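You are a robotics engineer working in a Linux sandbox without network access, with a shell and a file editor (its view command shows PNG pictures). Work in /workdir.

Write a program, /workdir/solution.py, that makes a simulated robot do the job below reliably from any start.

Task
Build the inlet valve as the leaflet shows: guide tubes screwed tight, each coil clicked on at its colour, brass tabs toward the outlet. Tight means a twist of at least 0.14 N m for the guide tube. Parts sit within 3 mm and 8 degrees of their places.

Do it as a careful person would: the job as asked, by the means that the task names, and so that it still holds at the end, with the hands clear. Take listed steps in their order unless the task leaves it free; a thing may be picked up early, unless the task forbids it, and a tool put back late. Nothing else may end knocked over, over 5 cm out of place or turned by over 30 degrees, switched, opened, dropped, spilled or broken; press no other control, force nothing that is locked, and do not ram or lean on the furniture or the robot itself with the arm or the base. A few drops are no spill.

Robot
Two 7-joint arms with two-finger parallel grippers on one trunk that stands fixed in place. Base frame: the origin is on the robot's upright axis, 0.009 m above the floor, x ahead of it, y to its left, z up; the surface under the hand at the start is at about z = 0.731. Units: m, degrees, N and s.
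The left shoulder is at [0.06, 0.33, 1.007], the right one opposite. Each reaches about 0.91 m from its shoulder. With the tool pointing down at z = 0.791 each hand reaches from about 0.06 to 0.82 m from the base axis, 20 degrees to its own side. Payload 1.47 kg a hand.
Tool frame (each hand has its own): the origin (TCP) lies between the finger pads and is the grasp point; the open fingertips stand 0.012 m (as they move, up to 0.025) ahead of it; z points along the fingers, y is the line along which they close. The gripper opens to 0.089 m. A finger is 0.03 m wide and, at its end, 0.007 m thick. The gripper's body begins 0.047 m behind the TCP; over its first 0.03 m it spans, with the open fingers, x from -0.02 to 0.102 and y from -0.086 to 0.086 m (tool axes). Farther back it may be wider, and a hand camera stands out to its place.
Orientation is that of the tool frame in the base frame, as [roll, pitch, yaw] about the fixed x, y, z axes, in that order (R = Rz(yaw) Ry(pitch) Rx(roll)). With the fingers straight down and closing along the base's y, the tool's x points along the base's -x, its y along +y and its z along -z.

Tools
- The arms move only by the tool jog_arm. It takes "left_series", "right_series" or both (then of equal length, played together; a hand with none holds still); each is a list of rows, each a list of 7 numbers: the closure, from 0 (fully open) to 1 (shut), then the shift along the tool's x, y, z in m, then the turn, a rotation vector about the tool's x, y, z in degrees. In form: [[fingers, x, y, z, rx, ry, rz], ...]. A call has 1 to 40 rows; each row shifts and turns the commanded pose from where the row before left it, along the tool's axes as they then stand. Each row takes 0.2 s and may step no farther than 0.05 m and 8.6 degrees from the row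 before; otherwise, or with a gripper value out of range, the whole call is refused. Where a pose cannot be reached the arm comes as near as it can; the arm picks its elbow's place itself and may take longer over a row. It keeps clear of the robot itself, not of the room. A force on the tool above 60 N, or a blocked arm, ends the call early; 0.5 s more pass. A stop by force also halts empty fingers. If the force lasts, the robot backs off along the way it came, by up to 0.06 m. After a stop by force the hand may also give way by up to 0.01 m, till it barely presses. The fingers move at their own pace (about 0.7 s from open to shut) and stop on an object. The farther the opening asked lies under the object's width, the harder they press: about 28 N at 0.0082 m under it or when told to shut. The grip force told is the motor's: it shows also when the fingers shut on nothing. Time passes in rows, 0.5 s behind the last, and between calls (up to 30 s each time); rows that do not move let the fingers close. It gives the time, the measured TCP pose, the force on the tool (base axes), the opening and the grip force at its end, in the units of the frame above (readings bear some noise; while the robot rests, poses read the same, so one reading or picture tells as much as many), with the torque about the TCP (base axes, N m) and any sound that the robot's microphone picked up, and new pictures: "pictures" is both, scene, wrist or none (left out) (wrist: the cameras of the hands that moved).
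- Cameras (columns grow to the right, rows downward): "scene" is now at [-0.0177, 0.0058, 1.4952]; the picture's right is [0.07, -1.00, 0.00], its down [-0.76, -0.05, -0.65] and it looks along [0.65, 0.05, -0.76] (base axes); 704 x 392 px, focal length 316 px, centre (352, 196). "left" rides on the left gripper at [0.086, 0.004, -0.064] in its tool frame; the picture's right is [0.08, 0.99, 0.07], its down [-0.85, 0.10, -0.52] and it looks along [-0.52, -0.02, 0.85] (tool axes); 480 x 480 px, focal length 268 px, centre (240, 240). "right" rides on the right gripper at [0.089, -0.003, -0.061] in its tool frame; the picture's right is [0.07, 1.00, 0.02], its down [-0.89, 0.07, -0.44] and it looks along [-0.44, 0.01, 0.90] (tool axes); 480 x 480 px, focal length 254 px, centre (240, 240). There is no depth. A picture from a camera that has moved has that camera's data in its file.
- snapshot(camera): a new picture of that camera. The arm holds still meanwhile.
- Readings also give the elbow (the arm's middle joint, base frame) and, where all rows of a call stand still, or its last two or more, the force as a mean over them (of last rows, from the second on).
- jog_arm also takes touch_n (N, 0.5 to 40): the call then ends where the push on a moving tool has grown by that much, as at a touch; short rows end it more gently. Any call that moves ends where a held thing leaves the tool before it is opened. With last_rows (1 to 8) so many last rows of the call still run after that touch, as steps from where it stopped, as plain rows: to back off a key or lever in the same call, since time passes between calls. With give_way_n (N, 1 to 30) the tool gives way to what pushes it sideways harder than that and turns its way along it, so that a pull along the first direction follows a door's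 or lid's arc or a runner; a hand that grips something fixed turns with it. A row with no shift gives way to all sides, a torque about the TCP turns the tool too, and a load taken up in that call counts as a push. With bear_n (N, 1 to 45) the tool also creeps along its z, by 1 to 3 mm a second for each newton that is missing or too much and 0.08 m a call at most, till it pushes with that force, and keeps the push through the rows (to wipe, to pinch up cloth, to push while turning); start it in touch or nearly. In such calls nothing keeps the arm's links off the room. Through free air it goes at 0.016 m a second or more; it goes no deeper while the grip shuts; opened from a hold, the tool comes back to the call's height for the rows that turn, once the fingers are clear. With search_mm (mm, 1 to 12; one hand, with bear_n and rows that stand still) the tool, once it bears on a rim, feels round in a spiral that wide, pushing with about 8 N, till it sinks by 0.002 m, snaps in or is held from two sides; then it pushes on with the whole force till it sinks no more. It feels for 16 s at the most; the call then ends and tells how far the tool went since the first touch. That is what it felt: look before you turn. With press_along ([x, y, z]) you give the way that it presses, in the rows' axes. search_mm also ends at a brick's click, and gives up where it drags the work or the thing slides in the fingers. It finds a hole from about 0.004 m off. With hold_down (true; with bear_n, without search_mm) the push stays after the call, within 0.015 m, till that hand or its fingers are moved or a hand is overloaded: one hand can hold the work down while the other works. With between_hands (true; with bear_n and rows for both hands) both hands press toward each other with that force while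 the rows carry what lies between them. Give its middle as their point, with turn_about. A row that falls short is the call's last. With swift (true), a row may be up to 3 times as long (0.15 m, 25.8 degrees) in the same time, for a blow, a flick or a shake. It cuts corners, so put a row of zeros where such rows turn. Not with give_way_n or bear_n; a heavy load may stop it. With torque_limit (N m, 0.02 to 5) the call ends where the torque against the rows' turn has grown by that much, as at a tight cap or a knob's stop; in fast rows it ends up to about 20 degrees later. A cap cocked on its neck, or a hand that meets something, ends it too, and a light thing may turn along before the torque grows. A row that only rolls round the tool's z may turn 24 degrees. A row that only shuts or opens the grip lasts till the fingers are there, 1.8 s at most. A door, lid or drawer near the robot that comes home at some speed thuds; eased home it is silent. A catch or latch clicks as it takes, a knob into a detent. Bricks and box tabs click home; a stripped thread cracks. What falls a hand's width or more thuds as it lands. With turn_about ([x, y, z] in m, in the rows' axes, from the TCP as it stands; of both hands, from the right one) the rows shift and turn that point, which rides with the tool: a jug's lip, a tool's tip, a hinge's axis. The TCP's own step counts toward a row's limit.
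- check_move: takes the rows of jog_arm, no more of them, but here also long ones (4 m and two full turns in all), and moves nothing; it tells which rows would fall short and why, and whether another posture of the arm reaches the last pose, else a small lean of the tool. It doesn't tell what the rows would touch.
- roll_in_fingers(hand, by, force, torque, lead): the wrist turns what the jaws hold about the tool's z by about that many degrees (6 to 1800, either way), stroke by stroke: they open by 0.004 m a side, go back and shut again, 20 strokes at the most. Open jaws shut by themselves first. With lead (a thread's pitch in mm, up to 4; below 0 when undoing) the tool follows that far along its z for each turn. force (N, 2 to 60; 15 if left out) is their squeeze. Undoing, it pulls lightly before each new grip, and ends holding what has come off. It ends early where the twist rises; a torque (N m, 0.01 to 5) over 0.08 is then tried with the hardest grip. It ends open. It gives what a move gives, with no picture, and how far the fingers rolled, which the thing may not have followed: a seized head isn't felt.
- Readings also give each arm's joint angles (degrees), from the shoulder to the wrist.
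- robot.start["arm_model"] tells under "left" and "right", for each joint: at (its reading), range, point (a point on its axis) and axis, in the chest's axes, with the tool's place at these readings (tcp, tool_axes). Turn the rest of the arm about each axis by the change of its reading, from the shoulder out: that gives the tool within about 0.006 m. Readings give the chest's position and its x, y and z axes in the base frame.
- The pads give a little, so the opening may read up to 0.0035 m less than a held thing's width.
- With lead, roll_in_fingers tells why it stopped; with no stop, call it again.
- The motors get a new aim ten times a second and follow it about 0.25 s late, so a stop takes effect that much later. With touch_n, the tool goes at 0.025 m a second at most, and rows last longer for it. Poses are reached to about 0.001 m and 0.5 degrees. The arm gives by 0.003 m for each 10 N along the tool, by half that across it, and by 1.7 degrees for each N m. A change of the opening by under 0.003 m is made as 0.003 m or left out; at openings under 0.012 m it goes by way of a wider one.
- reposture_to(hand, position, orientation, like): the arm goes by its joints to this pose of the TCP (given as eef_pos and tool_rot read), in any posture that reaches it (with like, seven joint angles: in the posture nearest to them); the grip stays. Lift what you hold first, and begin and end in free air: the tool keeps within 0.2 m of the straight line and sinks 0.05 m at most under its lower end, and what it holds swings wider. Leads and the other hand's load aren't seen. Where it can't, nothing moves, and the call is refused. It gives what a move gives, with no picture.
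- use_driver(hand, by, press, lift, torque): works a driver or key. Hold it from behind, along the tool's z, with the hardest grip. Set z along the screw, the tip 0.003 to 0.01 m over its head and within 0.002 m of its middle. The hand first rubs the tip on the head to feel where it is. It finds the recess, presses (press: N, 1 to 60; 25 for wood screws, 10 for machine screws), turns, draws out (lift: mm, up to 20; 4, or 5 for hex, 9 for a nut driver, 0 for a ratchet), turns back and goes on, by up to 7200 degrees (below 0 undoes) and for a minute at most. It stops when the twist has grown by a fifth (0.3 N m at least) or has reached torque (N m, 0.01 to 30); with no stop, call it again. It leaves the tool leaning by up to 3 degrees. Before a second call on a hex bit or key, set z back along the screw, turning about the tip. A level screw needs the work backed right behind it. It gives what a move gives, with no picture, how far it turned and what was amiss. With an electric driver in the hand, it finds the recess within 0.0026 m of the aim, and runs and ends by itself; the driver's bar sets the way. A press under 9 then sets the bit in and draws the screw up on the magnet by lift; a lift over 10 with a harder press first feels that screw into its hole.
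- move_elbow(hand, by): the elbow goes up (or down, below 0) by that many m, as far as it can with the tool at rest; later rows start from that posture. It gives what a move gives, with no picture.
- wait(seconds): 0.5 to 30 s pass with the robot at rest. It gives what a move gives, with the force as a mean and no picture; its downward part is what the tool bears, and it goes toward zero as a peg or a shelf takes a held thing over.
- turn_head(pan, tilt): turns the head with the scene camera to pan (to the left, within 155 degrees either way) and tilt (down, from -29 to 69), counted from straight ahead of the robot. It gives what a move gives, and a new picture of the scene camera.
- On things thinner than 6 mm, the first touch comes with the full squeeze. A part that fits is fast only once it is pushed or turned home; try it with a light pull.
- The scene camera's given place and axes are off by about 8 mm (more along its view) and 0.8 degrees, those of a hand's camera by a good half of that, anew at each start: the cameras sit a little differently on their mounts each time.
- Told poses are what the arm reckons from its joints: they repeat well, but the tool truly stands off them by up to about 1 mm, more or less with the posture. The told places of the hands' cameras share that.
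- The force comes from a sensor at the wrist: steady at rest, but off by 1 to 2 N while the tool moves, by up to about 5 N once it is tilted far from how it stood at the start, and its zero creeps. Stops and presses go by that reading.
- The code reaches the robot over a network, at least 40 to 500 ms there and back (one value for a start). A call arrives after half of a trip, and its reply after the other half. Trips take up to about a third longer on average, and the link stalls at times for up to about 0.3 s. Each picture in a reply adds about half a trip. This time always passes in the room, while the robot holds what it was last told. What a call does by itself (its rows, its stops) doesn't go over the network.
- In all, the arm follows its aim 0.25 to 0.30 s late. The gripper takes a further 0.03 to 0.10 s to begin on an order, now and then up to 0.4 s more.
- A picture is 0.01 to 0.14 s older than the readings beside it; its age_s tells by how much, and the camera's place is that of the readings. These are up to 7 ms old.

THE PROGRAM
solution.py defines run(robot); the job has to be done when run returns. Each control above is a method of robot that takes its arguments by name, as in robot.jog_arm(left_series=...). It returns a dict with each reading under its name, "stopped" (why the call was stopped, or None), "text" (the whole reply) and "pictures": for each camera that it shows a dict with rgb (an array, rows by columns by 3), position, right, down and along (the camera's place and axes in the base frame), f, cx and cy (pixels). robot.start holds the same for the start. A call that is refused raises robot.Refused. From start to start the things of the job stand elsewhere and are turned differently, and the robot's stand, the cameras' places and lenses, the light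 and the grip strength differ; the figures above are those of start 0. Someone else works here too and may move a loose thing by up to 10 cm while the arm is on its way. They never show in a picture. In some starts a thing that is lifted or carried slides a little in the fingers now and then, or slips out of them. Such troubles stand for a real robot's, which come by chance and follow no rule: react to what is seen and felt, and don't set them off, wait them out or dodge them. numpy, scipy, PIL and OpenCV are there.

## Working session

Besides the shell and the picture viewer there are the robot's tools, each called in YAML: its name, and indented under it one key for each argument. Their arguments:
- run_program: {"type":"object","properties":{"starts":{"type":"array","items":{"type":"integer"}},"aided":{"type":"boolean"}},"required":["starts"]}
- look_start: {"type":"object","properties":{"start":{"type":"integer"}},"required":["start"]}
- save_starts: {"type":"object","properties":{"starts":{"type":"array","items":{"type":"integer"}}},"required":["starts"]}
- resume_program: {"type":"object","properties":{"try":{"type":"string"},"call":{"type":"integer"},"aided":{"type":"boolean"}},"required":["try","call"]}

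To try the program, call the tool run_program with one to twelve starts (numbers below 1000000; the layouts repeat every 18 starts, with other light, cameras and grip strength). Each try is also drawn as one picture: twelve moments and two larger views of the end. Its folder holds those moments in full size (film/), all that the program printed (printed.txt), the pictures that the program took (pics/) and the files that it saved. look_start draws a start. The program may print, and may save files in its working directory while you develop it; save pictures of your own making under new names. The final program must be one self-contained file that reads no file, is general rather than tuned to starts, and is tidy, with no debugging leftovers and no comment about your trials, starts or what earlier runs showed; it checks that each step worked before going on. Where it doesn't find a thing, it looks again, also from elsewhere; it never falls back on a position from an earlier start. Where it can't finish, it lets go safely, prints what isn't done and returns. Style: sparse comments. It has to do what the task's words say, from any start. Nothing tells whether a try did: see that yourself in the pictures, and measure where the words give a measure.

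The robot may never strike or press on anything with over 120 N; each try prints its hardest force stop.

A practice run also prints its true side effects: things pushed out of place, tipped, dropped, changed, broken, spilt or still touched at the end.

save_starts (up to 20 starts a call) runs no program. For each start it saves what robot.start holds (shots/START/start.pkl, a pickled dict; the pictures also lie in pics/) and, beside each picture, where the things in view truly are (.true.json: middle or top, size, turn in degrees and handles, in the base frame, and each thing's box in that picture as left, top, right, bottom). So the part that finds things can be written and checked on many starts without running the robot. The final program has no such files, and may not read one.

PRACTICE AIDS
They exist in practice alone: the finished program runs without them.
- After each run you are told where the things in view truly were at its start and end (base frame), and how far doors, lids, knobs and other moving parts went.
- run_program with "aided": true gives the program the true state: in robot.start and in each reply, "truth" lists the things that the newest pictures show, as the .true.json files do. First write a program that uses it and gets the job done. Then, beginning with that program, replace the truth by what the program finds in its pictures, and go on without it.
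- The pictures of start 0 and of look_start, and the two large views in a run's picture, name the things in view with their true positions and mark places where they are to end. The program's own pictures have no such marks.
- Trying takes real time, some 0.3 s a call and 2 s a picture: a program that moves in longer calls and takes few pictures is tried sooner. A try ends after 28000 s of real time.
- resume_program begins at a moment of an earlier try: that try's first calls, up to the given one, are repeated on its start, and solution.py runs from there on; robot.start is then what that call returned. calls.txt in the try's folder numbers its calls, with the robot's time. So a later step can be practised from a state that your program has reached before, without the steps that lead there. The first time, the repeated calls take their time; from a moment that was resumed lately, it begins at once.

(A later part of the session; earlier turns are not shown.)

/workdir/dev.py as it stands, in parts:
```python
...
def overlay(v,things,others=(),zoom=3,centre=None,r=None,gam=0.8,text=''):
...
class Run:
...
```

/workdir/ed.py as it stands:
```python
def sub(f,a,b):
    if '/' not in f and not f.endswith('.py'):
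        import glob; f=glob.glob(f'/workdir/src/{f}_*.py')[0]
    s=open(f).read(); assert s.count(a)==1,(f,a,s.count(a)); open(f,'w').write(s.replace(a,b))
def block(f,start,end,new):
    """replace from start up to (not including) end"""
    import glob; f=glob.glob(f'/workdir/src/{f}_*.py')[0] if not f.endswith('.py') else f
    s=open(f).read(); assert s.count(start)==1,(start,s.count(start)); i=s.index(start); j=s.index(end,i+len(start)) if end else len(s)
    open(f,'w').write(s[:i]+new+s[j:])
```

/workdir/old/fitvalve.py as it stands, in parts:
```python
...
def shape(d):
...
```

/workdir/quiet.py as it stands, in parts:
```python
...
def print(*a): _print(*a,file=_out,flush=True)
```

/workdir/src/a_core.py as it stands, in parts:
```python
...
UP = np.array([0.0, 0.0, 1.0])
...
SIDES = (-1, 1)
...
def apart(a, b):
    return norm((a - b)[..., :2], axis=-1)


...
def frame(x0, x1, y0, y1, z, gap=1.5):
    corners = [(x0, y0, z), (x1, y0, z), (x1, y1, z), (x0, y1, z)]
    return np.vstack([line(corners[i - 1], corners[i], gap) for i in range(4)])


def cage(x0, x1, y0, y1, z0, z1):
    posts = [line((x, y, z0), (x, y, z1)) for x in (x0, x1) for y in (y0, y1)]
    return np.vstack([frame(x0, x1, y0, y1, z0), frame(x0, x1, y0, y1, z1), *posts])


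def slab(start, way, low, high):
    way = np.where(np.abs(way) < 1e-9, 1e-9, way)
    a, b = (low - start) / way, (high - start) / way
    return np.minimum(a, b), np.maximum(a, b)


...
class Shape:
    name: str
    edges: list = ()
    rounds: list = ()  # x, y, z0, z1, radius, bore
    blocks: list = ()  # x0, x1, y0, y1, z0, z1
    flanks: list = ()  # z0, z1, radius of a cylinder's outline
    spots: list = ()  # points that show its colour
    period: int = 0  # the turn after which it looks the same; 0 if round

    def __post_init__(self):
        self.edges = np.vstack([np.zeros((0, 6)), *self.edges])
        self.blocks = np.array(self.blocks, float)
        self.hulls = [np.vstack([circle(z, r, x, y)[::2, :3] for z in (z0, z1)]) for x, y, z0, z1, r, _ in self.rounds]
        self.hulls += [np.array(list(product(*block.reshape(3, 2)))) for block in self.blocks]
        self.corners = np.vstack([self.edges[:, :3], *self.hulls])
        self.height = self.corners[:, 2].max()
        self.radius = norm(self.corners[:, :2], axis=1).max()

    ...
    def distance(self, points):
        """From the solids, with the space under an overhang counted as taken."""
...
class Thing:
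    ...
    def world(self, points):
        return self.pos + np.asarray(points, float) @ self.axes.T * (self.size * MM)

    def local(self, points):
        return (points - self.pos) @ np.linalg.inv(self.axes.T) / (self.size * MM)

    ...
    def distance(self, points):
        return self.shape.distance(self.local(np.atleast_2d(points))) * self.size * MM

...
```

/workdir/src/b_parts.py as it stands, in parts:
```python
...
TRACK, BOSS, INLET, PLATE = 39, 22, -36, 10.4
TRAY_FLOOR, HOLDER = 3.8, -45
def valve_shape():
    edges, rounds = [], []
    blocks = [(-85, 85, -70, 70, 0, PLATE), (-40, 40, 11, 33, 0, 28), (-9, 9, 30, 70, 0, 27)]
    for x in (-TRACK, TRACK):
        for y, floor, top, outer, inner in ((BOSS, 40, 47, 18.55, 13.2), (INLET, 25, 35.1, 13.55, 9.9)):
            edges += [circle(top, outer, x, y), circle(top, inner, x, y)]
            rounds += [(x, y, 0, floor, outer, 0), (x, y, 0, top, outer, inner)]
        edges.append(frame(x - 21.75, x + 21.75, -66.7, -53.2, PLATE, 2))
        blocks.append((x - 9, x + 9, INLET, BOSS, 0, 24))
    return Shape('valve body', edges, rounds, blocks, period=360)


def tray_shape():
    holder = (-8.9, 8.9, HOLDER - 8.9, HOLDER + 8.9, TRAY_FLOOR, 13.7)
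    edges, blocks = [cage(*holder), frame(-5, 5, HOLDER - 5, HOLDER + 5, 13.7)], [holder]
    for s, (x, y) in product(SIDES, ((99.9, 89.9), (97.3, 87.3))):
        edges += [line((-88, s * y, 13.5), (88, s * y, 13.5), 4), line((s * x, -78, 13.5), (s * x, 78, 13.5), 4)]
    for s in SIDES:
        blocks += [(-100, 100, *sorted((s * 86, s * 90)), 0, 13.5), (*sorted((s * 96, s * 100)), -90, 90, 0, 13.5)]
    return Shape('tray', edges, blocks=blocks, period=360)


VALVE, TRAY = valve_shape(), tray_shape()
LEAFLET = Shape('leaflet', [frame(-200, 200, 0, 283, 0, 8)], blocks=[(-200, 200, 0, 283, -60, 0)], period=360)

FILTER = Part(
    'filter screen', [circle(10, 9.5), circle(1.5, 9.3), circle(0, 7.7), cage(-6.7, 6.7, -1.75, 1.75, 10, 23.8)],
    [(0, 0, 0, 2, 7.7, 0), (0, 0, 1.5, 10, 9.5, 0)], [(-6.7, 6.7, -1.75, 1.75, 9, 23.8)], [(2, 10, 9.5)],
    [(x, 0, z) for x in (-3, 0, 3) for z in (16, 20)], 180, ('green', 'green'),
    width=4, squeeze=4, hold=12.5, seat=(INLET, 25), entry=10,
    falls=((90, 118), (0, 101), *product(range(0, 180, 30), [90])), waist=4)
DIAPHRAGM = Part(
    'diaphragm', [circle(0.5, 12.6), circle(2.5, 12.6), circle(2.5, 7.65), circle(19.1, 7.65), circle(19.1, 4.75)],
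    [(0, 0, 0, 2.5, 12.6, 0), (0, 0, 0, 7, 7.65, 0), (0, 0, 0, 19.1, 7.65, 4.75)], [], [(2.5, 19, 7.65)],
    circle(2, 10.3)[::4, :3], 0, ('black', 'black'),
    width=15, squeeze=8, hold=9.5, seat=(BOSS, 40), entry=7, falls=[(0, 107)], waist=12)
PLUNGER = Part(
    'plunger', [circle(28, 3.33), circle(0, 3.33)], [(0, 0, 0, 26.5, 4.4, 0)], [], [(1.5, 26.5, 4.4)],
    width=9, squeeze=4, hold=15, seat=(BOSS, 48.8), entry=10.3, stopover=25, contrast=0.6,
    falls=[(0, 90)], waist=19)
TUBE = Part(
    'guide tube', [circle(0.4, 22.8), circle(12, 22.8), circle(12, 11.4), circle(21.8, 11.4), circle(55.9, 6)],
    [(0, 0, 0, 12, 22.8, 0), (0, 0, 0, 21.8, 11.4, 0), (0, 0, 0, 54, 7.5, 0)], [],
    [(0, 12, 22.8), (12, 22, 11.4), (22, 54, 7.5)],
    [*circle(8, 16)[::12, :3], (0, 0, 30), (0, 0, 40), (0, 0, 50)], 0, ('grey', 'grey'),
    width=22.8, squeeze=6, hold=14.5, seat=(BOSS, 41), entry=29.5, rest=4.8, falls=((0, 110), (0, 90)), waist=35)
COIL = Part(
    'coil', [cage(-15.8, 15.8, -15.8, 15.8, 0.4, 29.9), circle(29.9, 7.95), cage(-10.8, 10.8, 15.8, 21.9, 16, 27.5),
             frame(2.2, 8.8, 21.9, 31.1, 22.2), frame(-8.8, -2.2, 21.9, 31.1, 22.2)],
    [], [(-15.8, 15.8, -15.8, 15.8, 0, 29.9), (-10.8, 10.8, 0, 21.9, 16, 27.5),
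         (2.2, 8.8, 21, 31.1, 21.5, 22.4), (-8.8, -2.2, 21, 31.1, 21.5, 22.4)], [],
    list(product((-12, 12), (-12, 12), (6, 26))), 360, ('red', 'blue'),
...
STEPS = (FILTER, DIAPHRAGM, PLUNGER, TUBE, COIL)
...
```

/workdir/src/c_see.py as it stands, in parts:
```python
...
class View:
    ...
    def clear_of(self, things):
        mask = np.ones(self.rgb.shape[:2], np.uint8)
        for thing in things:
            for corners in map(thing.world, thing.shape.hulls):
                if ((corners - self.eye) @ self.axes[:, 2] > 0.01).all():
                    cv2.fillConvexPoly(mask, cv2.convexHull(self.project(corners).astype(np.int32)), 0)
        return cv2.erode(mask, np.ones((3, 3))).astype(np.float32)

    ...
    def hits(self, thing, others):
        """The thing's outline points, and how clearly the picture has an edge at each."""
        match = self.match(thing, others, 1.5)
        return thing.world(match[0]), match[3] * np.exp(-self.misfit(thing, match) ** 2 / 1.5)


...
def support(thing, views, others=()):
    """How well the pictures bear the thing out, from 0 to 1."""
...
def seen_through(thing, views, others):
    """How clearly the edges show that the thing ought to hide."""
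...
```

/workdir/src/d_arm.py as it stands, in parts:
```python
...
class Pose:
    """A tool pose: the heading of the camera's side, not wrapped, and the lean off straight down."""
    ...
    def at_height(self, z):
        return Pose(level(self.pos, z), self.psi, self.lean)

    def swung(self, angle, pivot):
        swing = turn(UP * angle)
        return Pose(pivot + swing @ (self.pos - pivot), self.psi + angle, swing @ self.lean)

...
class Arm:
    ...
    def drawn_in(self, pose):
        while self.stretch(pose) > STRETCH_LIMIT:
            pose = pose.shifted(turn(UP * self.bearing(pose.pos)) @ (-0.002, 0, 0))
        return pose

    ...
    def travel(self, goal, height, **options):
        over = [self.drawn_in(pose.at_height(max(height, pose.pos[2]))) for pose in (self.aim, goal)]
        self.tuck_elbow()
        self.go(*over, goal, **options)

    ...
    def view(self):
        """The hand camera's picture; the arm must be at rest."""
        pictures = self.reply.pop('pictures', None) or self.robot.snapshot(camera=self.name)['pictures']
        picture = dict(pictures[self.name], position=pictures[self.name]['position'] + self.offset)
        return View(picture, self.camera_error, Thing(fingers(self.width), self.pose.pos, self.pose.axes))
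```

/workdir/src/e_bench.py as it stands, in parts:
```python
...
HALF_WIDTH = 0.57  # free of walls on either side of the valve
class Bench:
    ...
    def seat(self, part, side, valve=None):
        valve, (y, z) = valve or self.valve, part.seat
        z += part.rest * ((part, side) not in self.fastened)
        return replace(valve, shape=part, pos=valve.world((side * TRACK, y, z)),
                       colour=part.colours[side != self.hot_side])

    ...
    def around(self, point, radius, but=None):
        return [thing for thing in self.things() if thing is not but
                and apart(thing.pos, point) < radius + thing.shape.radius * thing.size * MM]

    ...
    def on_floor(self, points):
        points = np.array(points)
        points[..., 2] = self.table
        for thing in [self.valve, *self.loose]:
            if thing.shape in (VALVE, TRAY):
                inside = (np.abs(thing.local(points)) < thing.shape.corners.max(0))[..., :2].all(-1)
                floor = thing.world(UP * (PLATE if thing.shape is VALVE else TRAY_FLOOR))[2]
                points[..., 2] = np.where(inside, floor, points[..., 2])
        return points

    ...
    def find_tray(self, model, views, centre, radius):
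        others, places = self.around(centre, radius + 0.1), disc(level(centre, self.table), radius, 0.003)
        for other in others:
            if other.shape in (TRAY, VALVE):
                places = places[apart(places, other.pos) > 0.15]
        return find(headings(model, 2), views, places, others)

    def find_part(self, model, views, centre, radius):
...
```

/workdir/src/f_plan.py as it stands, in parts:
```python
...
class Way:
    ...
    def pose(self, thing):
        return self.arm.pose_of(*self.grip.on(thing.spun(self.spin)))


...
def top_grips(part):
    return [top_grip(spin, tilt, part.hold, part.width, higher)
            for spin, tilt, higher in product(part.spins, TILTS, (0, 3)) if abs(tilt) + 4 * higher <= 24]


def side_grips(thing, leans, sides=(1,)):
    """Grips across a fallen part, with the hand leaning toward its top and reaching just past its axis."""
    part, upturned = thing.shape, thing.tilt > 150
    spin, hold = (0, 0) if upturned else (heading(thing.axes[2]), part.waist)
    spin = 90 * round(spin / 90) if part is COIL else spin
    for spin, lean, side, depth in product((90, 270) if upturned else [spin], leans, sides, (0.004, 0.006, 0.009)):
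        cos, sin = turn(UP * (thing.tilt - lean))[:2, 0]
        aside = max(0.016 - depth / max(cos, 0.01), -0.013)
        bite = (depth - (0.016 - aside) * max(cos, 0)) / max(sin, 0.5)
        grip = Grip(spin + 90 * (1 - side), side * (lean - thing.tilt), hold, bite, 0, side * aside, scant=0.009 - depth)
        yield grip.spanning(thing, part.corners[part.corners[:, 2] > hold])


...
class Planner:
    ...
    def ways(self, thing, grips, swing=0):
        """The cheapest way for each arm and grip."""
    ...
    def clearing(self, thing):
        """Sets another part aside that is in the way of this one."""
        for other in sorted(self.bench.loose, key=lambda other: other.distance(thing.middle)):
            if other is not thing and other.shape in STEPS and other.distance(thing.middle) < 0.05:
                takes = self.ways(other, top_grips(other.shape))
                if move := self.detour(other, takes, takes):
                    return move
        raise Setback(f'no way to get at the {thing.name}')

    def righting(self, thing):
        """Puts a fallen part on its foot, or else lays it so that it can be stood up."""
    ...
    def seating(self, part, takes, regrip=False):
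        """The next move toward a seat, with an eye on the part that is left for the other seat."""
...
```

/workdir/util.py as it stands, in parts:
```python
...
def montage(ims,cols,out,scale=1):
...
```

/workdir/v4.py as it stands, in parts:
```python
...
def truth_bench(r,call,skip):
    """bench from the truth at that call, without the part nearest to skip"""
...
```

View /workdir/pics/a.png

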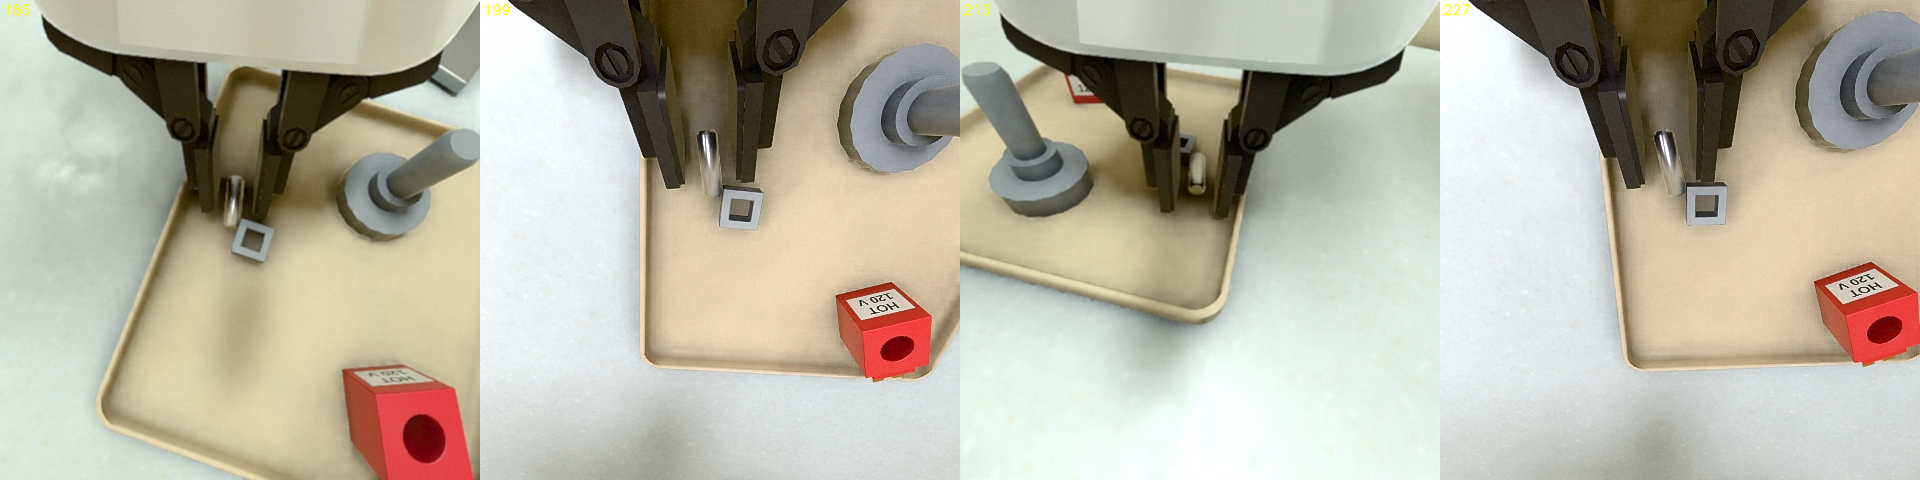

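```bash
cd /workdir && cat > p6.py <<'E'
from ed import *
sub('a',"""    period: int = 0  # the turn after which it looks the same; 0 if round
""","""    period: int = 0  # the turn after which it looks the same; 0 if round
    floor: tuple = ()  # half length, half width and height of a face that parts can lie on
""")
sub('b',"blocks = [(-85, 85, -70, 70, 0, PLATE), (-40, 40, 11, 33, 0, 28), (-9, 9, 30, 70, 0, 27)]",
"blocks = [*walls(85, 70, PLATE - 2), (-40, 40, 11, 33, 0, 28), (-9, 9, 30, 70, 0, 27)]")
sub('b',"edges, rounds, blocks, period=360)","edges, rounds, blocks, period=360, floor=(85, 70, PLATE))")
sub('b',"""    edges, blocks = [cage(*holder), frame(-5, 5, HOLDER - 5, HOLDER + 5, 13.7)], [holder]
""","""    edges = [cage(*holder), frame(-5, 5, HOLDER - 5, HOLDER + 5, 13.7)]
""")
block('b',"    for s in SIDES:\n        blocks += [(-100","\n\nVALVE, TRAY","""    return Shape('tray', edges, blocks=[holder, *walls(100, 90, 13.5)], period=360, floor=(100, 90, TRAY_FLOOR))
""")
sub('a',"def slab(","""def walls(x, y, height):
    return [(-x, x, -y, 4 - y, 0, height), (-x, x, y - 4, y, 0, height),
            (-x, 4 - x, -y, y, 0, height), (x - 4, x, -y, y, 0, height)]


def slab(""")
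block('e',"            if thing.shape in (VALVE, TRAY):\n                inside","        for thing in things:","""            if thing.shape.floor:
                inside = (np.abs(thing.local(points)) < thing.shape.floor)[..., :2].all(-1)
                points[..., 2] = np.where(inside, thing.world(UP * thing.shape.floor)[2], points[..., 2])
        return points

    def clearance(self, points, things):
        low = points[points[:, 2] < self.table + 0.02]
        gaps = [(low - self.on_floor(low))[:, 2].min(initial=0.02) + 0.002,
                HALF_WIDTH - np.abs(points[:, 1] - self.middle).max()]
""")
sub('e',"if other.shape in (TRAY, VALVE):","if other.shape.floor:")
sub('d',"""        over = [self.drawn_in(pose.at_height(max(height, pose.pos[2]))) for pose in (self.aim, goal)]
""","""        over = [self.drawn_in(pose.at_height(max(height, pose.pos[2])).straightened(30)) for pose in (self.aim, goal)]
""")
sub('d',"""    def swung(self""","""    def straightened(self, most):
        return Pose(self.pos, self.psi, self.lean * most / max(norm(self.lean), most))

    def swung(self""")
block('f','''        """Sets another part aside''',"                if move :=",'''        """Takes a hemmed-in part to a free spot, or else one that is in its way."""
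        for other in sorted(self.bench.loose, key=lambda other: other.distance(thing.middle)):
            if other.shape in STEPS and not other.fallen and other.distance(thing.middle) < 0.05:
                takes = self.ways(other, top_grips(other.shape) + edge_grips(other.shape))
''')
sub('f',"def side_grips(","""def edge_grips(part):
    return [replace(grip, aside=side * 0.011, scant=grip.scant + 0.01)
            for grip, side in product(top_grips(part), SIDES) if grip.tilt % 12 == 0]


def side_grips(""")
E
python3 p6.py; cat > v5.py <<'E'
from v4 import *
class RR: pass
ims=[]
for run,st,call,name,mounted in ((28,128,253,'guide tube',7),(28,131,53,'filter screen',1),(28,132,74,'filter screen',1),(28,137,186,'guide tube',6),(28,126,182,'plunger',4),(28,129,189,'plunger',4))[:5]:
    r=Run(run,st); b,T=truth_bench(r,call,name)
    for part,side in product(STEPS,SIDES):
        s=b.seat(part,side)
        if any(part.name in x['name'] and apart(s.pos,np.array(x['centre']))<0.004 for x in T):
            b.mounted.append((part,side))
            if part.rest: b.fastened.append((part,side))
    I=[i for i in range(call-8,call+1) if r.calls[i][2].get('pictures')][-3:]
    vs=[r.view(i) for i in I]; c=np.mean([v.hand.pos for v in vs],0)
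    out=[]
    for sh,col in sorted(((FILTER,'green'),(PLUNGER,''),(TUBE,'grey'),(COIL,'red'),(COIL,'blue'),(DIAPHRAGM,'black')),key=lambda a:a[0].name!=name):
        t0=time.time(); t,q=b.find_part(Thing(sh,np.zeros(3),size=b.valve.size,colour=col),vs,c,0.14)
        if sh.name==name:
            x=min([x for x in T if name in x['name']],key=lambda x:norm(t.middle-x['centre']))
            print(st,call,sh.name,round(q,2),(t.middle-x['centre'])*1000,round(t.tilt),x['tilt'],round(time.time()-t0,1),end=' | ')
            ims.append(overlay(vs[1],[t],zoom=3,centre=t.middle,r=60)); b.loose.append(t); f=t
        else: out.append(f'{sh.name[:3]} {q:.2f}')
    rr=RR(); rr.start=r.calls[0][2]; p=Planner(b,[Arm(rr,'left'),Arm(rr,'right')]); t0=time.time()
    try:
        m=p.righting(f) if f.fallen else p.seating(f.shape,{f:p.ways(f,top_grips(f.shape))}); out.append(f'\n    {m.thing.name} {m.take.grip} {time.time()-t0:.0f}s')
    except Setback as e: out.append(str(e))
    print(*out,flush=True)
montage(ims,5,'pics/a.png')
E
rm -f pics/a.png; timeout 560 python3 v5.py 2>&1 | sed -E 's/np.float64//g; s/(\.[0-9]{3})[0-9]+/\1/g' | cut -c1-220
```

```text
Traceback (most recent call last):
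  File "/workdir/v5.py", line 15, in <module>
    t0=time.time(); t,q=b.find_part(Thing(sh,np.zeros(3),size=b.valve.size,colour=col),vs,c,0.14)
                        ~~~~~~~~~~~^^^^^^^^^^^^^^^^^^^^^^^^^^^^^^^^^^^^^^^^^^^^^^^^^^^^^^^^^^^^^^
  File "/workdir/src/e_bench.py", line 132, in find_part
    places = self.on_floor(disc(centre, radius, 0.001))
  File "/workdir/src/e_bench.py", line 46, in on_floor
    inside = (np.abs(thing.local(points)) < thing.shape.floor)[..., :2].all(-1)
              ^^^^^^^^^^^^^^^^^^^^^^^^^^^^^^^^^^^^^^^^^^^^^^^
numpy._core._exceptions._UFuncNoLoopError: ufunc 'less' did not contain a loop with signature matching types (<class 'numpy.dtypes.Float64DType'>, <class 'numpy.dtypes.StrDType'>) -> None
```

```bash
cd /workdir; sed -i -E "s/, (\('(green|black|grey|red)', '\w+'\)),/, colours=\1,/" src/b_parts.py && grep -c "colours=" src/b_parts.py; rm -f pics/a.png; timeout 560 python3 v5.py 2>&1 | sed -E 's/np.float64//g; s/(\.[0-9]{3})[0-9]+/\1/g' | cut -c1-220
```

```text
4
128 253 guide tube 0.53 [-0.48  0.29  0.53] 110 109 13.2 | fil 0.00 plu 0.35 coi 0.00 coi 0.00 dia 0.47 
    grey guide tube Grip(spin=-179.984, tilt=(-109.862), hold=(27.95), bite=(0.013), width=(52.095), aside=0, across=(-0.006), scant=0.004, twist=150) 5s
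131 53 filter screen 0.62 [-0.2  -0.19  0.97] 0 0 6.2 | plu 0.48 gui 0.19 coi 0.00 coi 0.00 dia 0.17 
    green filter screen Grip(spin=0, tilt=0, hold=12.5, bite=(-0.0), width=4, aside=0, across=0, scant=0.0, twist=0) 0s
132 74 filter screen 0.35 [-1.15 -0.95 -1.14] 22 28 8.0 | plu 0.24 gui 0.15 coi 0.00 coi 0.00 dia 0.19 
    plunger Grip(spin=0, tilt=-12, hold=15, bite=(-0.003), width=9, aside=0.011, across=0, scant=0.01, twist=0) 6s
137 186 guide tube 0.3 [ -4.49 -40.84   3.41] 87 96 12.5 | fil 0.00 plu 0.39 coi 0.00 coi 0.00 dia 0.28 
    grey guide tube Grip(spin=-179.999, tilt=(-86.693), hold=35, bite=(0.007), width=(14.932), aside=-0.013, across=(-2.574e-05), scant=0.0, twist=0) 1s
126 182 plunger 0.37 [-0.12  0.23 -0.43] 90 90 6.2 | fil 0.00 gui 0.28 coi 0.00 coi 0.00 dia 0.24 
    plunger Grip(spin=179.999, tilt=(-77.694), hold=19, bite=(0.0), width=(8.579), aside=(-0.002), across=(0.0), scant=0.004, twist=0) 3s
```

```bash
cd /workdir && cat >> v4.py <<'E'
def case(run,st,call):
    r=Run(run,st); b,T=truth_bench(r,call,'')
    for part,side in product(STEPS,SIDES):
        s=b.seat(part,side)
        if any(part.name in x['name'] and apart(s.pos,np.array(x['centre']))<0.004 for x in T):
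            b.mounted.append((part,side))
            if part.rest: b.fastened.append((part,side))
    I=[i for i in range(call-8,call+1) if not isinstance(r.calls[i][2],str) and r.calls[i][2].get('pictures')][-3:]
    vs=[r.view(i) for i in I]; return r,b,T,vs,np.mean([v.hand.pos for v in vs],0)
def model(sh,b,col=None): return Thing(sh,np.zeros(3),size=b.valve.size,colour=col or sh.colours[0])
E
cat > x2.py <<'E'
from v4 import *
ims=[]
for st,call,sh in ((128,253,DIAPHRAGM),(131,53,PLUNGER),(137,186,TUBE),(137,192,TUBE)):
    r,b,T,vs,c=case(28,st,call)
    if st==128: b.loose.append(b.find_part(model(TUBE,b),vs,c,0.14)[0])
    t,q=b.find_part(model(sh,b),vs,c,0.14); O=b.around(t.pos,0.1)
    print(st,sh.name,round(q,2),t.middle*1000,round(t.tilt),[v.call for v in vs],[(len(v.hits(t,O)[1]),round(support(t,[v],O),2)) for v in vs],round(seen_through(t,vs,O),2),[(p.name,s) for p,s in b.mounted][-2:])
    ims+=[overlay(v,[t],O,zoom=2,centre=t.middle,r=80) for v in vs]
montage(ims,6,'pics/a.png')
E
rm -f pics/a.png; python3 x2.py | sed 's/np.float64//g' | cut -c1-250; grep -E "FIND.*guide tube" runs/028_start137/out.txt | sed -n 5,14p | sed -E 's/FIND \S+//' | cut -c1-130
```

```text
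128 diaphragm 0.47 [631.16 157.73 749.58] 110 [251, 252, 253] [(192, (0.37)), (193, (0.47)), (110, (0.35))] 0.0 [('diaphragm', 1), ('guide tube', 1)]
131 plunger 0.48 [570.44  12.19 746.61] 76 [46, 52, 53] [(0, (0.0)), (77, (0.34)), (69, (0.5))] 0.0 [('filter screen', 1)]
137 guide tube 0.3 [ 656.51 -165.84  772.41] 87 [184, 185, 186] [(182, (0.24)), (184, (0.22)), (265, (0.27))] 0.0 [('plunger', -1), ('plunger', 1)]
137 guide tube 0.46 [ 661.16 -125.77  768.9 ] 96 [190, 191, 192] [(252, (0.5)), (187, (0.46)), (178, (0.46))] 0.0 [('plunger', -1), ('plunger', 1)]
     grey guide tube 0.18 [707.5 213.2 777.4] tilt 111 s 0.954 dT [-4.8 15.3 -12.0] 6.7s
     grey guide tube 0.13 [660.3 -140.0 759.6] tilt 0 s 0.954 dT [-0.7 -15.0 17.2] Ttilt 96 0.7s
     grey guide tube 0.26 [659.7 -139.4 770.7] tilt 87 s 0.954 dT [-4.5 -40.8 3.3] Ttilt 96 5.2s
     grey guide tube 0.26 [659.7 -139.5 770.5] tilt 86 s 0.954 dT [-4.5 -40.9 3.2] Ttilt 96 6.2s
     grey guide tube 0.17 [653.4 -29.3 790.5] tilt 4 s 0.954 dT [-6.1 96.6 48.1] Ttilt 96 0.4s
     grey guide tube 0.19 [643.0 -92.4 795.0] tilt 11 s 0.954 dT [-14.1 29.4 52.2] Ttilt 96 0.7s
     grey guide tube 0.16 [658.3 -129.1 759.3] tilt 0 s 0.954 dT [-2.7 -4.1 17.0] Ttilt 96 0.5s
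     grey guide tube 0.39 [659.6 -139.9 770.6] tilt 85 s 0.954 dT [-4.3 -41.3 4.1] Ttilt 96 5.9s
     grey guide tube 0.17 [658.5 -129.5 760.2] tilt 14 s 0.954 dT [-3.7 1.6 17.2] Ttilt 96 0.6s
     grey guide tube 0.39 [659.5 -140.4 770.1] tilt 84 s 0.954 dT [-4.5 -41.7 4.1] Ttilt 96 5.8s
```

View /workdir/pics/a.png

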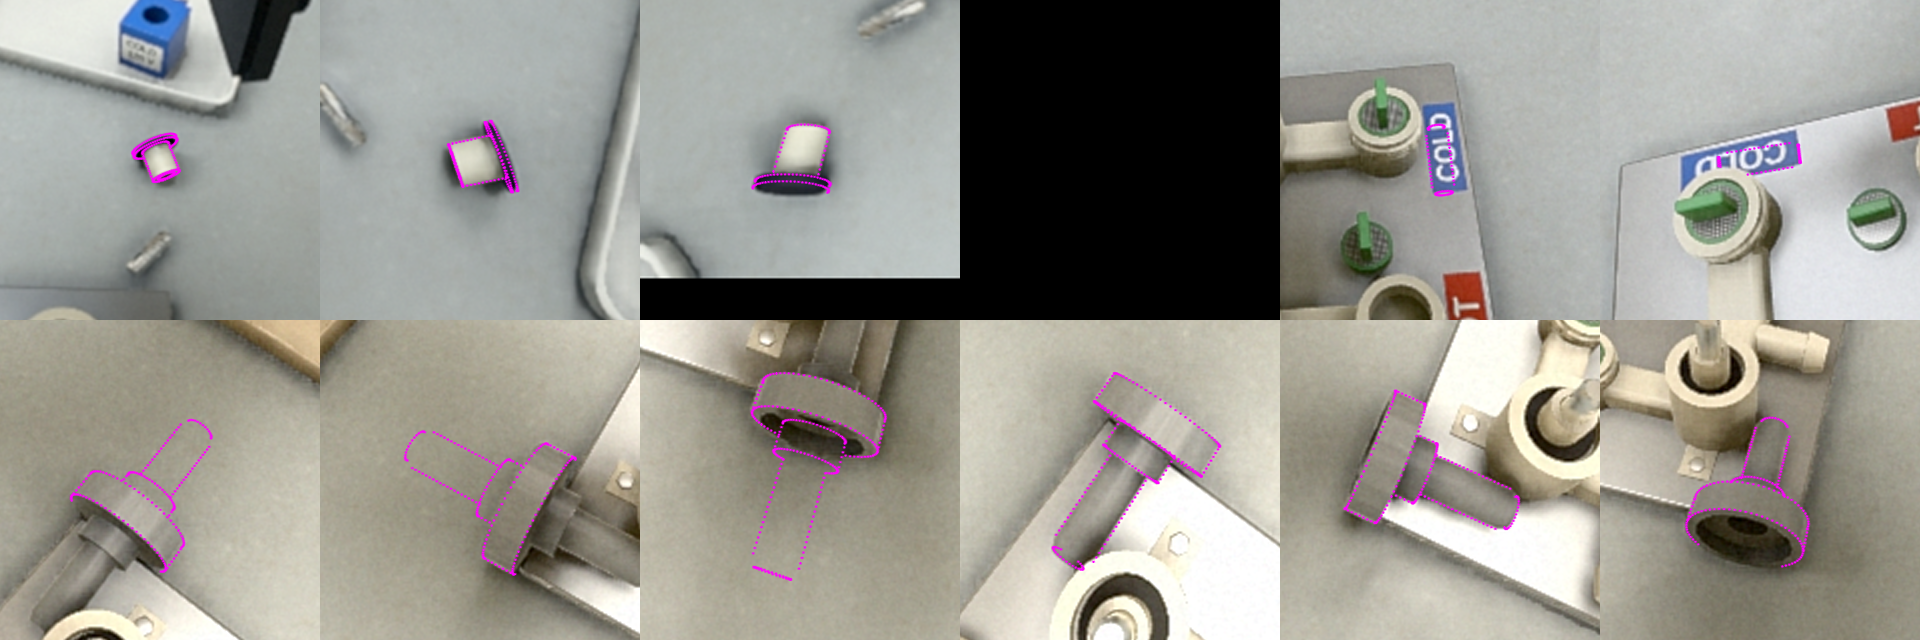

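```bash
cd /workdir && wc -l src/*.py && cat src/a_core.py src/b_parts.py
```

```text
  207 src/a_core.py
  118 src/b_parts.py
  213 src/c_see.py
  171 src/d_arm.py
  188 src/e_bench.py
  222 src/f_plan.py
  462 src/g_job.py
 1581 total
"""Builds the inlet valve: filter screens, diaphragms, plungers, guide tubes, coils."""
from collections import Counter
from contextlib import suppress
from dataclasses import dataclass, field, replace
from functools import cached_property, lru_cache
from itertools import product

import cv2
import numpy as np
from numpy.linalg import norm
from scipy.spatial.transform import Rotation

UP = np.array([0.0, 0.0, 1.0])
MM = 0.001
SIDES = (-1, 1)


class Setback(Exception):
    """A step failed; it can be tried again after a fresh look."""


def turn(vector):
    return Rotation.from_rotvec(np.array(vector, float), degrees=True).as_matrix()


def turn_vector(matrix):
    return Rotation.from_matrix(matrix).as_rotvec(degrees=True)


def wrap(angle, period=360):
    return (angle + period / 2) % period - period / 2


def heading(vector):
    return float(np.degrees(np.arctan2(vector[1], vector[0])))


def level(point, z):
    return np.array([point[0], point[1], z])


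def apart(a, b):
    return norm((a - b)[..., :2], axis=-1)


def disc(centre, radius, step):
    steps = np.arange(-round(radius / step), round(radius / step) + 1) * step
    points = np.stack(np.meshgrid(steps, steps, 0), -1).reshape(-1, 3)
    return centre + points[norm(points, axis=1) <= radius + step / 2]


# ---- Shapes, in mm: edges are rows of a point and a tangent, solids hide them ----

def circle(z, r, x=0.0, y=0.0):
    a = np.linspace(0, 2 * np.pi, int(np.clip(5 * r, 28, 72)), endpoint=False)
    c, s = np.cos(a), np.sin(a)
    return np.stack([x + r * c, y + r * s, z + 0 * a, -s, c, 0 * a], 1)


def line(a, b, gap=1.5):
    a, way = np.array(a, float), np.subtract(b, a)
    count = max(int(norm(way) / gap), 2)
    along = np.arange(1, count)[:, None] / count
    return np.hstack([a + along * way, 0 * along + way / norm(way)])


def frame(x0, x1, y0, y1, z, gap=1.5):
    corners = [(x0, y0, z), (x1, y0, z), (x1, y1, z), (x0, y1, z)]
    return np.vstack([line(corners[i - 1], corners[i], gap) for i in range(4)])


def cage(x0, x1, y0, y1, z0, z1):
    posts = [line((x, y, z0), (x, y, z1)) for x in (x0, x1) for y in (y0, y1)]
    return np.vstack([frame(x0, x1, y0, y1, z0), frame(x0, x1, y0, y1, z1), *posts])


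def walls(x, y, height):
    return [(-x, x, -y, 4 - y, 0, height), (-x, x, y - 4, y, 0, height),
            (-x, 4 - x, -y, y, 0, height), (x - 4, x, -y, y, 0, height)]


def slab(start, way, low, high):
    way = np.where(np.abs(way) < 1e-9, 1e-9, way)
    a, b = (low - start) / way, (high - start) / way
    return np.minimum(a, b), np.maximum(a, b)


def chord(start, way, r):
    a = (way ** 2).sum(1) + 1e-12
    b = (start * way).sum(1)
    half = np.sqrt(np.maximum(b * b - a * ((start ** 2).sum(1) - r * r), 0))
    return (-b - half) / a, (-b + half) / a


@dataclass(eq=False)
class Shape:
    name: str
    edges: list = ()
    rounds: list = ()  # x, y, z0, z1, radius, bore
    blocks: list = ()  # x0, x1, y0, y1, z0, z1
    flanks: list = ()  # z0, z1, radius of a cylinder's outline
    spots: list = ()  # points that show its colour
    period: int = 0  # the turn after which it looks the same; 0 if round
    floor: tuple = ()  # half length, half width and height of a face that parts can lie on

    def __post_init__(self):
        self.edges = np.vstack([np.zeros((0, 6)), *self.edges])
        self.blocks = np.array(self.blocks, float)
        self.hulls = [np.vstack([circle(z, r, x, y)[::2, :3] for z in (z0, z1)]) for x, y, z0, z1, r, _ in self.rounds]
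        self.hulls += [np.array(list(product(*block.reshape(3, 2)))) for block in self.blocks]
        self.corners = np.vstack([self.edges[:, :3], *self.hulls])
        self.height = self.corners[:, 2].max()
        self.radius = norm(self.corners[:, :2], axis=1).max()

    def edges_from(self, eye):
        edges = [self.edges]
        for z0, z1, r in self.flanks:
            if norm(eye[:2]) > 1.5 * r:
                spread = np.arccos(r / norm(eye[:2]))
                for a in np.arctan2(eye[1], eye[0]) + np.array([-spread, spread]):
                    x, y = r * np.cos(a), r * np.sin(a)
                    edges.append(line((x, y, z0), (x, y, z1)))
        return np.vstack(edges)

    def hides(self, points, eye, skin=0.25):
        way = eye - points
        hidden = np.zeros(len(points), bool)
        for x, y, z0, z1, r, bore in self.rounds:
            near, far = slab(points[:, 2], way[:, 2], z0 + skin, z1 - skin)
            enter, leave = chord(points[:, :2] - (x, y), way[:, :2], r - skin)
            near, far = np.maximum(np.maximum(near, enter), 0), np.minimum(np.minimum(far, leave), 1)
            enter, leave = chord(points[:, :2] - (x, y), way[:, :2], bore and bore + skin)
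            hidden |= (near < far) & ((near < enter) | (far > leave))
        for block in self.blocks:
            near, far = slab(points, way, block[::2] + skin, block[1::2] - skin)
            hidden |= np.maximum(near.max(1), 0) < np.minimum(far.min(1), 1)
        return hidden

    def distance(self, points):
        """From the solids, with the space under an overhang counted as taken."""
        gaps = []
        for x, y, z0, z1, r, _ in self.rounds:
            gaps.append(np.stack([norm(points[:, :2] - (x, y), axis=1) - r,
                                  np.maximum(z0 - points[:, 2], points[:, 2] - z1)], 1))
        for block in self.blocks:
            gaps.append(np.maximum(level(block[::2], min(block[4], 0)) - points, points - block[1::2]))
        return np.min([norm(np.maximum(g, 0), axis=1) + np.minimum(g.max(1), 0) for g in gaps], 0)


@dataclass(eq=False)
class Thing:
    shape: Shape
    pos: np.ndarray
    axes: np.ndarray = field(default_factory=lambda: np.eye(3))
    size: float = 1.0
    colour: str = ''

    @property
    def name(self):
        return f'{self.colour} {self.shape.name}'.strip()

    @property
    def middle(self):
        return self.world(UP * self.shape.height / 2)

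    @property
    def top(self):
        return self.world(self.shape.corners)[:, 2].max()

    @property
    def tilt(self):
        return np.degrees(np.arccos(np.clip(self.axes[2, 2], -1, 1)))

    @property
    def fallen(self):
        return self.tilt > 40

    def world(self, points):
        return self.pos + np.asarray(points, float) @ self.axes.T * (self.size * MM)

    def local(self, points):
        return (points - self.pos) @ np.linalg.inv(self.axes.T) / (self.size * MM)

    def hides(self, points, eye, skin=0.25):
        return self.shape.hides(self.local(points), self.local(eye), skin)

    def distance(self, points):
        return self.shape.distance(self.local(np.atleast_2d(points))) * self.size * MM

    def shifted(self, shift):
        return replace(self, pos=self.pos + shift)

    def spun(self, angle):
        return replace(self, axes=self.axes @ turn(UP * angle))

    def resting(self, rotation=np.eye(3)):
        """Turned by that rotation and laid on the origin."""
        thing = replace(self, axes=rotation @ self.axes)
        return thing.shifted(-level(thing.middle, thing.world(self.shape.corners)[:, 2].min()))

    def moved(self, change, axes=np.eye(3)):
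        """change: shift in mm and turn in degrees along the given axes, then growth in percent."""
        return replace(self, pos=self.pos + axes @ change[:3] * MM, axes=turn(axes @ change[3:6]) @ self.axes,
                       size=self.size * (1 + change[6] / 100))

    def become(self, other):
        self.pos, self.axes, self.size = other.pos, other.axes, other.size


# ---- The valve and its parts; their common scale is measured at each start ----

@dataclass(eq=False)
class Part(Shape):
    colours: tuple = ('', '')
    width: float = 0  # between the jaws
    squeeze: float = 0  # how far the jaws are driven under that width
    hold: float = 0  # height of the fingertips over its foot
    spins: tuple = (0,)  # headings of the tool on it
    seat: tuple = ()  # y and z of its foot on the valve
    rest: float = 0  # how much higher it stands until it is screwed or clicked
    entry: float = 0  # how far it goes down after it first meets the valve
    stopover: float = 8  # the cost of setting it down on the way
    contrast: float = 1  # how well its edges show
    falls: tuple = ()  # spin and tilt of the ways it can lie
    waist: float = 0  # where it is taken then, from its foot


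TRACK, BOSS, INLET, PLATE = 39, 22, -36, 10.4
TRAY_FLOOR, HOLDER = 3.8, -45


def valve_shape():
    edges, rounds = [], []
    blocks = [*walls(85, 70, PLATE - 2), (-40, 40, 11, 33, 0, 28), (-9, 9, 30, 70, 0, 27)]
    for x in (-TRACK, TRACK):
        for y, floor, top, outer, inner in ((BOSS, 40, 47, 18.55, 13.2), (INLET, 25, 35.1, 13.55, 9.9)):
            edges += [circle(top, outer, x, y), circle(top, inner, x, y)]
            rounds += [(x, y, 0, floor, outer, 0), (x, y, 0, top, outer, inner)]
        edges.append(frame(x - 21.75, x + 21.75, -66.7, -53.2, PLATE, 2))
        blocks.append((x - 9, x + 9, INLET, BOSS, 0, 24))
    return Shape('valve body', edges, rounds, blocks, period=360, floor=(85, 70, PLATE))


def tray_shape():
    holder = (-8.9, 8.9, HOLDER - 8.9, HOLDER + 8.9, TRAY_FLOOR, 13.7)
    edges = [cage(*holder), frame(-5, 5, HOLDER - 5, HOLDER + 5, 13.7)]
    for s, (x, y) in product(SIDES, ((99.9, 89.9), (97.3, 87.3))):
        edges += [line((-88, s * y, 13.5), (88, s * y, 13.5), 4), line((s * x, -78, 13.5), (s * x, 78, 13.5), 4)]
    return Shape('tray', edges, blocks=[holder, *walls(100, 90, 13.5)], period=360, floor=(100, 90, TRAY_FLOOR))


VALVE, TRAY = valve_shape(), tray_shape()
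LEAFLET = Shape('leaflet', [frame(-200, 200, 0, 283, 0, 8)], blocks=[(-200, 200, 0, 283, -60, 0)], period=360)

FILTER = Part(
    'filter screen', [circle(10, 9.5), circle(1.5, 9.3), circle(0, 7.7), cage(-6.7, 6.7, -1.75, 1.75, 10, 23.8)],
    [(0, 0, 0, 2, 7.7, 0), (0, 0, 1.5, 10, 9.5, 0)], [(-6.7, 6.7, -1.75, 1.75, 9, 23.8)], [(2, 10, 9.5)],
    [(x, 0, z) for x in (-3, 0, 3) for z in (16, 20)], 180, colours=('green', 'green'),
    width=4, squeeze=4, hold=12.5, seat=(INLET, 25), entry=10,
    falls=((90, 118), (0, 101), *product(range(0, 180, 30), [90])), waist=4)
DIAPHRAGM = Part(
    'diaphragm', [circle(0.5, 12.6), circle(2.5, 12.6), circle(2.5, 7.65), circle(19.1, 7.65), circle(19.1, 4.75)],
    [(0, 0, 0, 2.5, 12.6, 0), (0, 0, 0, 7, 7.65, 0), (0, 0, 0, 19.1, 7.65, 4.75)], [], [(2.5, 19, 7.65)],
    circle(2, 10.3)[::4, :3], 0, colours=('black', 'black'),
    width=15, squeeze=8, hold=9.5, seat=(BOSS, 40), entry=7, falls=[(0, 107)], waist=12)
PLUNGER = Part(
    'plunger', [circle(28, 3.33), circle(0, 3.33)], [(0, 0, 0, 26.5, 4.4, 0)], [], [(1.5, 26.5, 4.4)],
    width=9, squeeze=4, hold=15, seat=(BOSS, 48.8), entry=10.3, stopover=25, contrast=0.6,
    falls=[(0, 90)], waist=19)
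TUBE = Part(
    'guide tube', [circle(0.4, 22.8), circle(12, 22.8), circle(12, 11.4), circle(21.8, 11.4), circle(55.9, 6)],
    [(0, 0, 0, 12, 22.8, 0), (0, 0, 0, 21.8, 11.4, 0), (0, 0, 0, 54, 7.5, 0)], [],
    [(0, 12, 22.8), (12, 22, 11.4), (22, 54, 7.5)],
    [*circle(8, 16)[::12, :3], (0, 0, 30), (0, 0, 40), (0, 0, 50)], 0, colours=('grey', 'grey'),
    width=22.8, squeeze=6, hold=14.5, seat=(BOSS, 41), entry=29.5, rest=4.8, falls=((0, 110), (0, 90)), waist=35)
COIL = Part(
    'coil', [cage(-15.8, 15.8, -15.8, 15.8, 0.4, 29.9), circle(29.9, 7.95), cage(-10.8, 10.8, 15.8, 21.9, 16, 27.5),
             frame(2.2, 8.8, 21.9, 31.1, 22.2), frame(-8.8, -2.2, 21.9, 31.1, 22.2)],
    [], [(-15.8, 15.8, -15.8, 15.8, 0, 29.9), (-10.8, 10.8, 0, 21.9, 16, 27.5),
         (2.2, 8.8, 21, 31.1, 21.5, 22.4), (-8.8, -2.2, 21, 31.1, 21.5, 22.4)], [],
    list(product((-12, 12), (-12, 12), (6, 26))), 360, colours=('red', 'blue'),
    width=32, squeeze=10, hold=12, spins=(90, 270), seat=(BOSS, 63), entry=33, rest=1.3,
    falls=((0, 90), (90, 90), (180, 90), (270, 55), (90, 180)), waist=12)
COIL_TABS = replace(COIL, edges=[COIL.edges[COIL.edges[:, 1] > 22.5]])
STEPS = (FILTER, DIAPHRAGM, PLUNGER, TUBE, COIL)


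# ---- The hand ----

FULL_OPENING = 0.089
FINGER_STEPS = ((0, 17, 7), (17, 38, 11), (38, 50, 20), (50, 60, 30), (60, 72, 40))
HAND_BODY = ((-20, 20, -50, 50, -77, -47), (20, 104, -30, 30, -100, -46),
             (-45, 45, -55, 55, -160, -77), (-60, 60, -60, 60, -300, -160), (-125, -60, -60, 60, -300, -200))


def fingertip(opening):
    """How far the fingertips stand ahead of the TCP."""
    return np.sqrt(0.055 ** 2 - (opening / 2 - 0.009) ** 2) - 0.030


def fingers(opening):
    gap, tip = opening / 2 / MM, fingertip(opening) / MM
    return Shape('fingers', blocks=[(-16, 16, *sorted((s * gap, s * (gap + thick))), tip - high, tip - low)
                                    for s in SIDES for low, high, thick in FINGER_STEPS])


def finger_outline(opening):
    gap, tip, edges = opening / 2 / MM, fingertip(opening) / MM - 1.9, []
    for s in SIDES:
        pad, back = (-14.3, s * gap, tip + 0.9), (15.8, s * (gap + 6.8), tip)
        edges += [line(pad, np.add(pad, (28.6, 0, 0))), line(pad, np.add(pad, (0, 0, -30))),
                  line(back, np.add(back, (0, -s * 5, 0)), 0.7), line(back, np.add(back, (0, 0, -13)), 1)]
    return Shape('fingers', edges)


@lru_cache(64)
def hand_points(*openings):
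    """Points on the hand at these openings, in m in the tool's frame."""
    points = []
    for block in np.vstack([HAND_BODY, *(fingers(opening).blocks for opening in openings)]):
        gap = 3.5 if block[4] > -5 else 9 if block[5] > -60 else 30
        ticks = [np.linspace(low, high, int((high - low) / gap) + 2) for low, high in block.reshape(3, 2)]
        grid = np.array(list(product(*ticks)))
        points.append(grid[(grid[:, 2] == block[5]) | np.isin(grid[:, 0], block[:2])])
    return np.vstack(points) * MM
```

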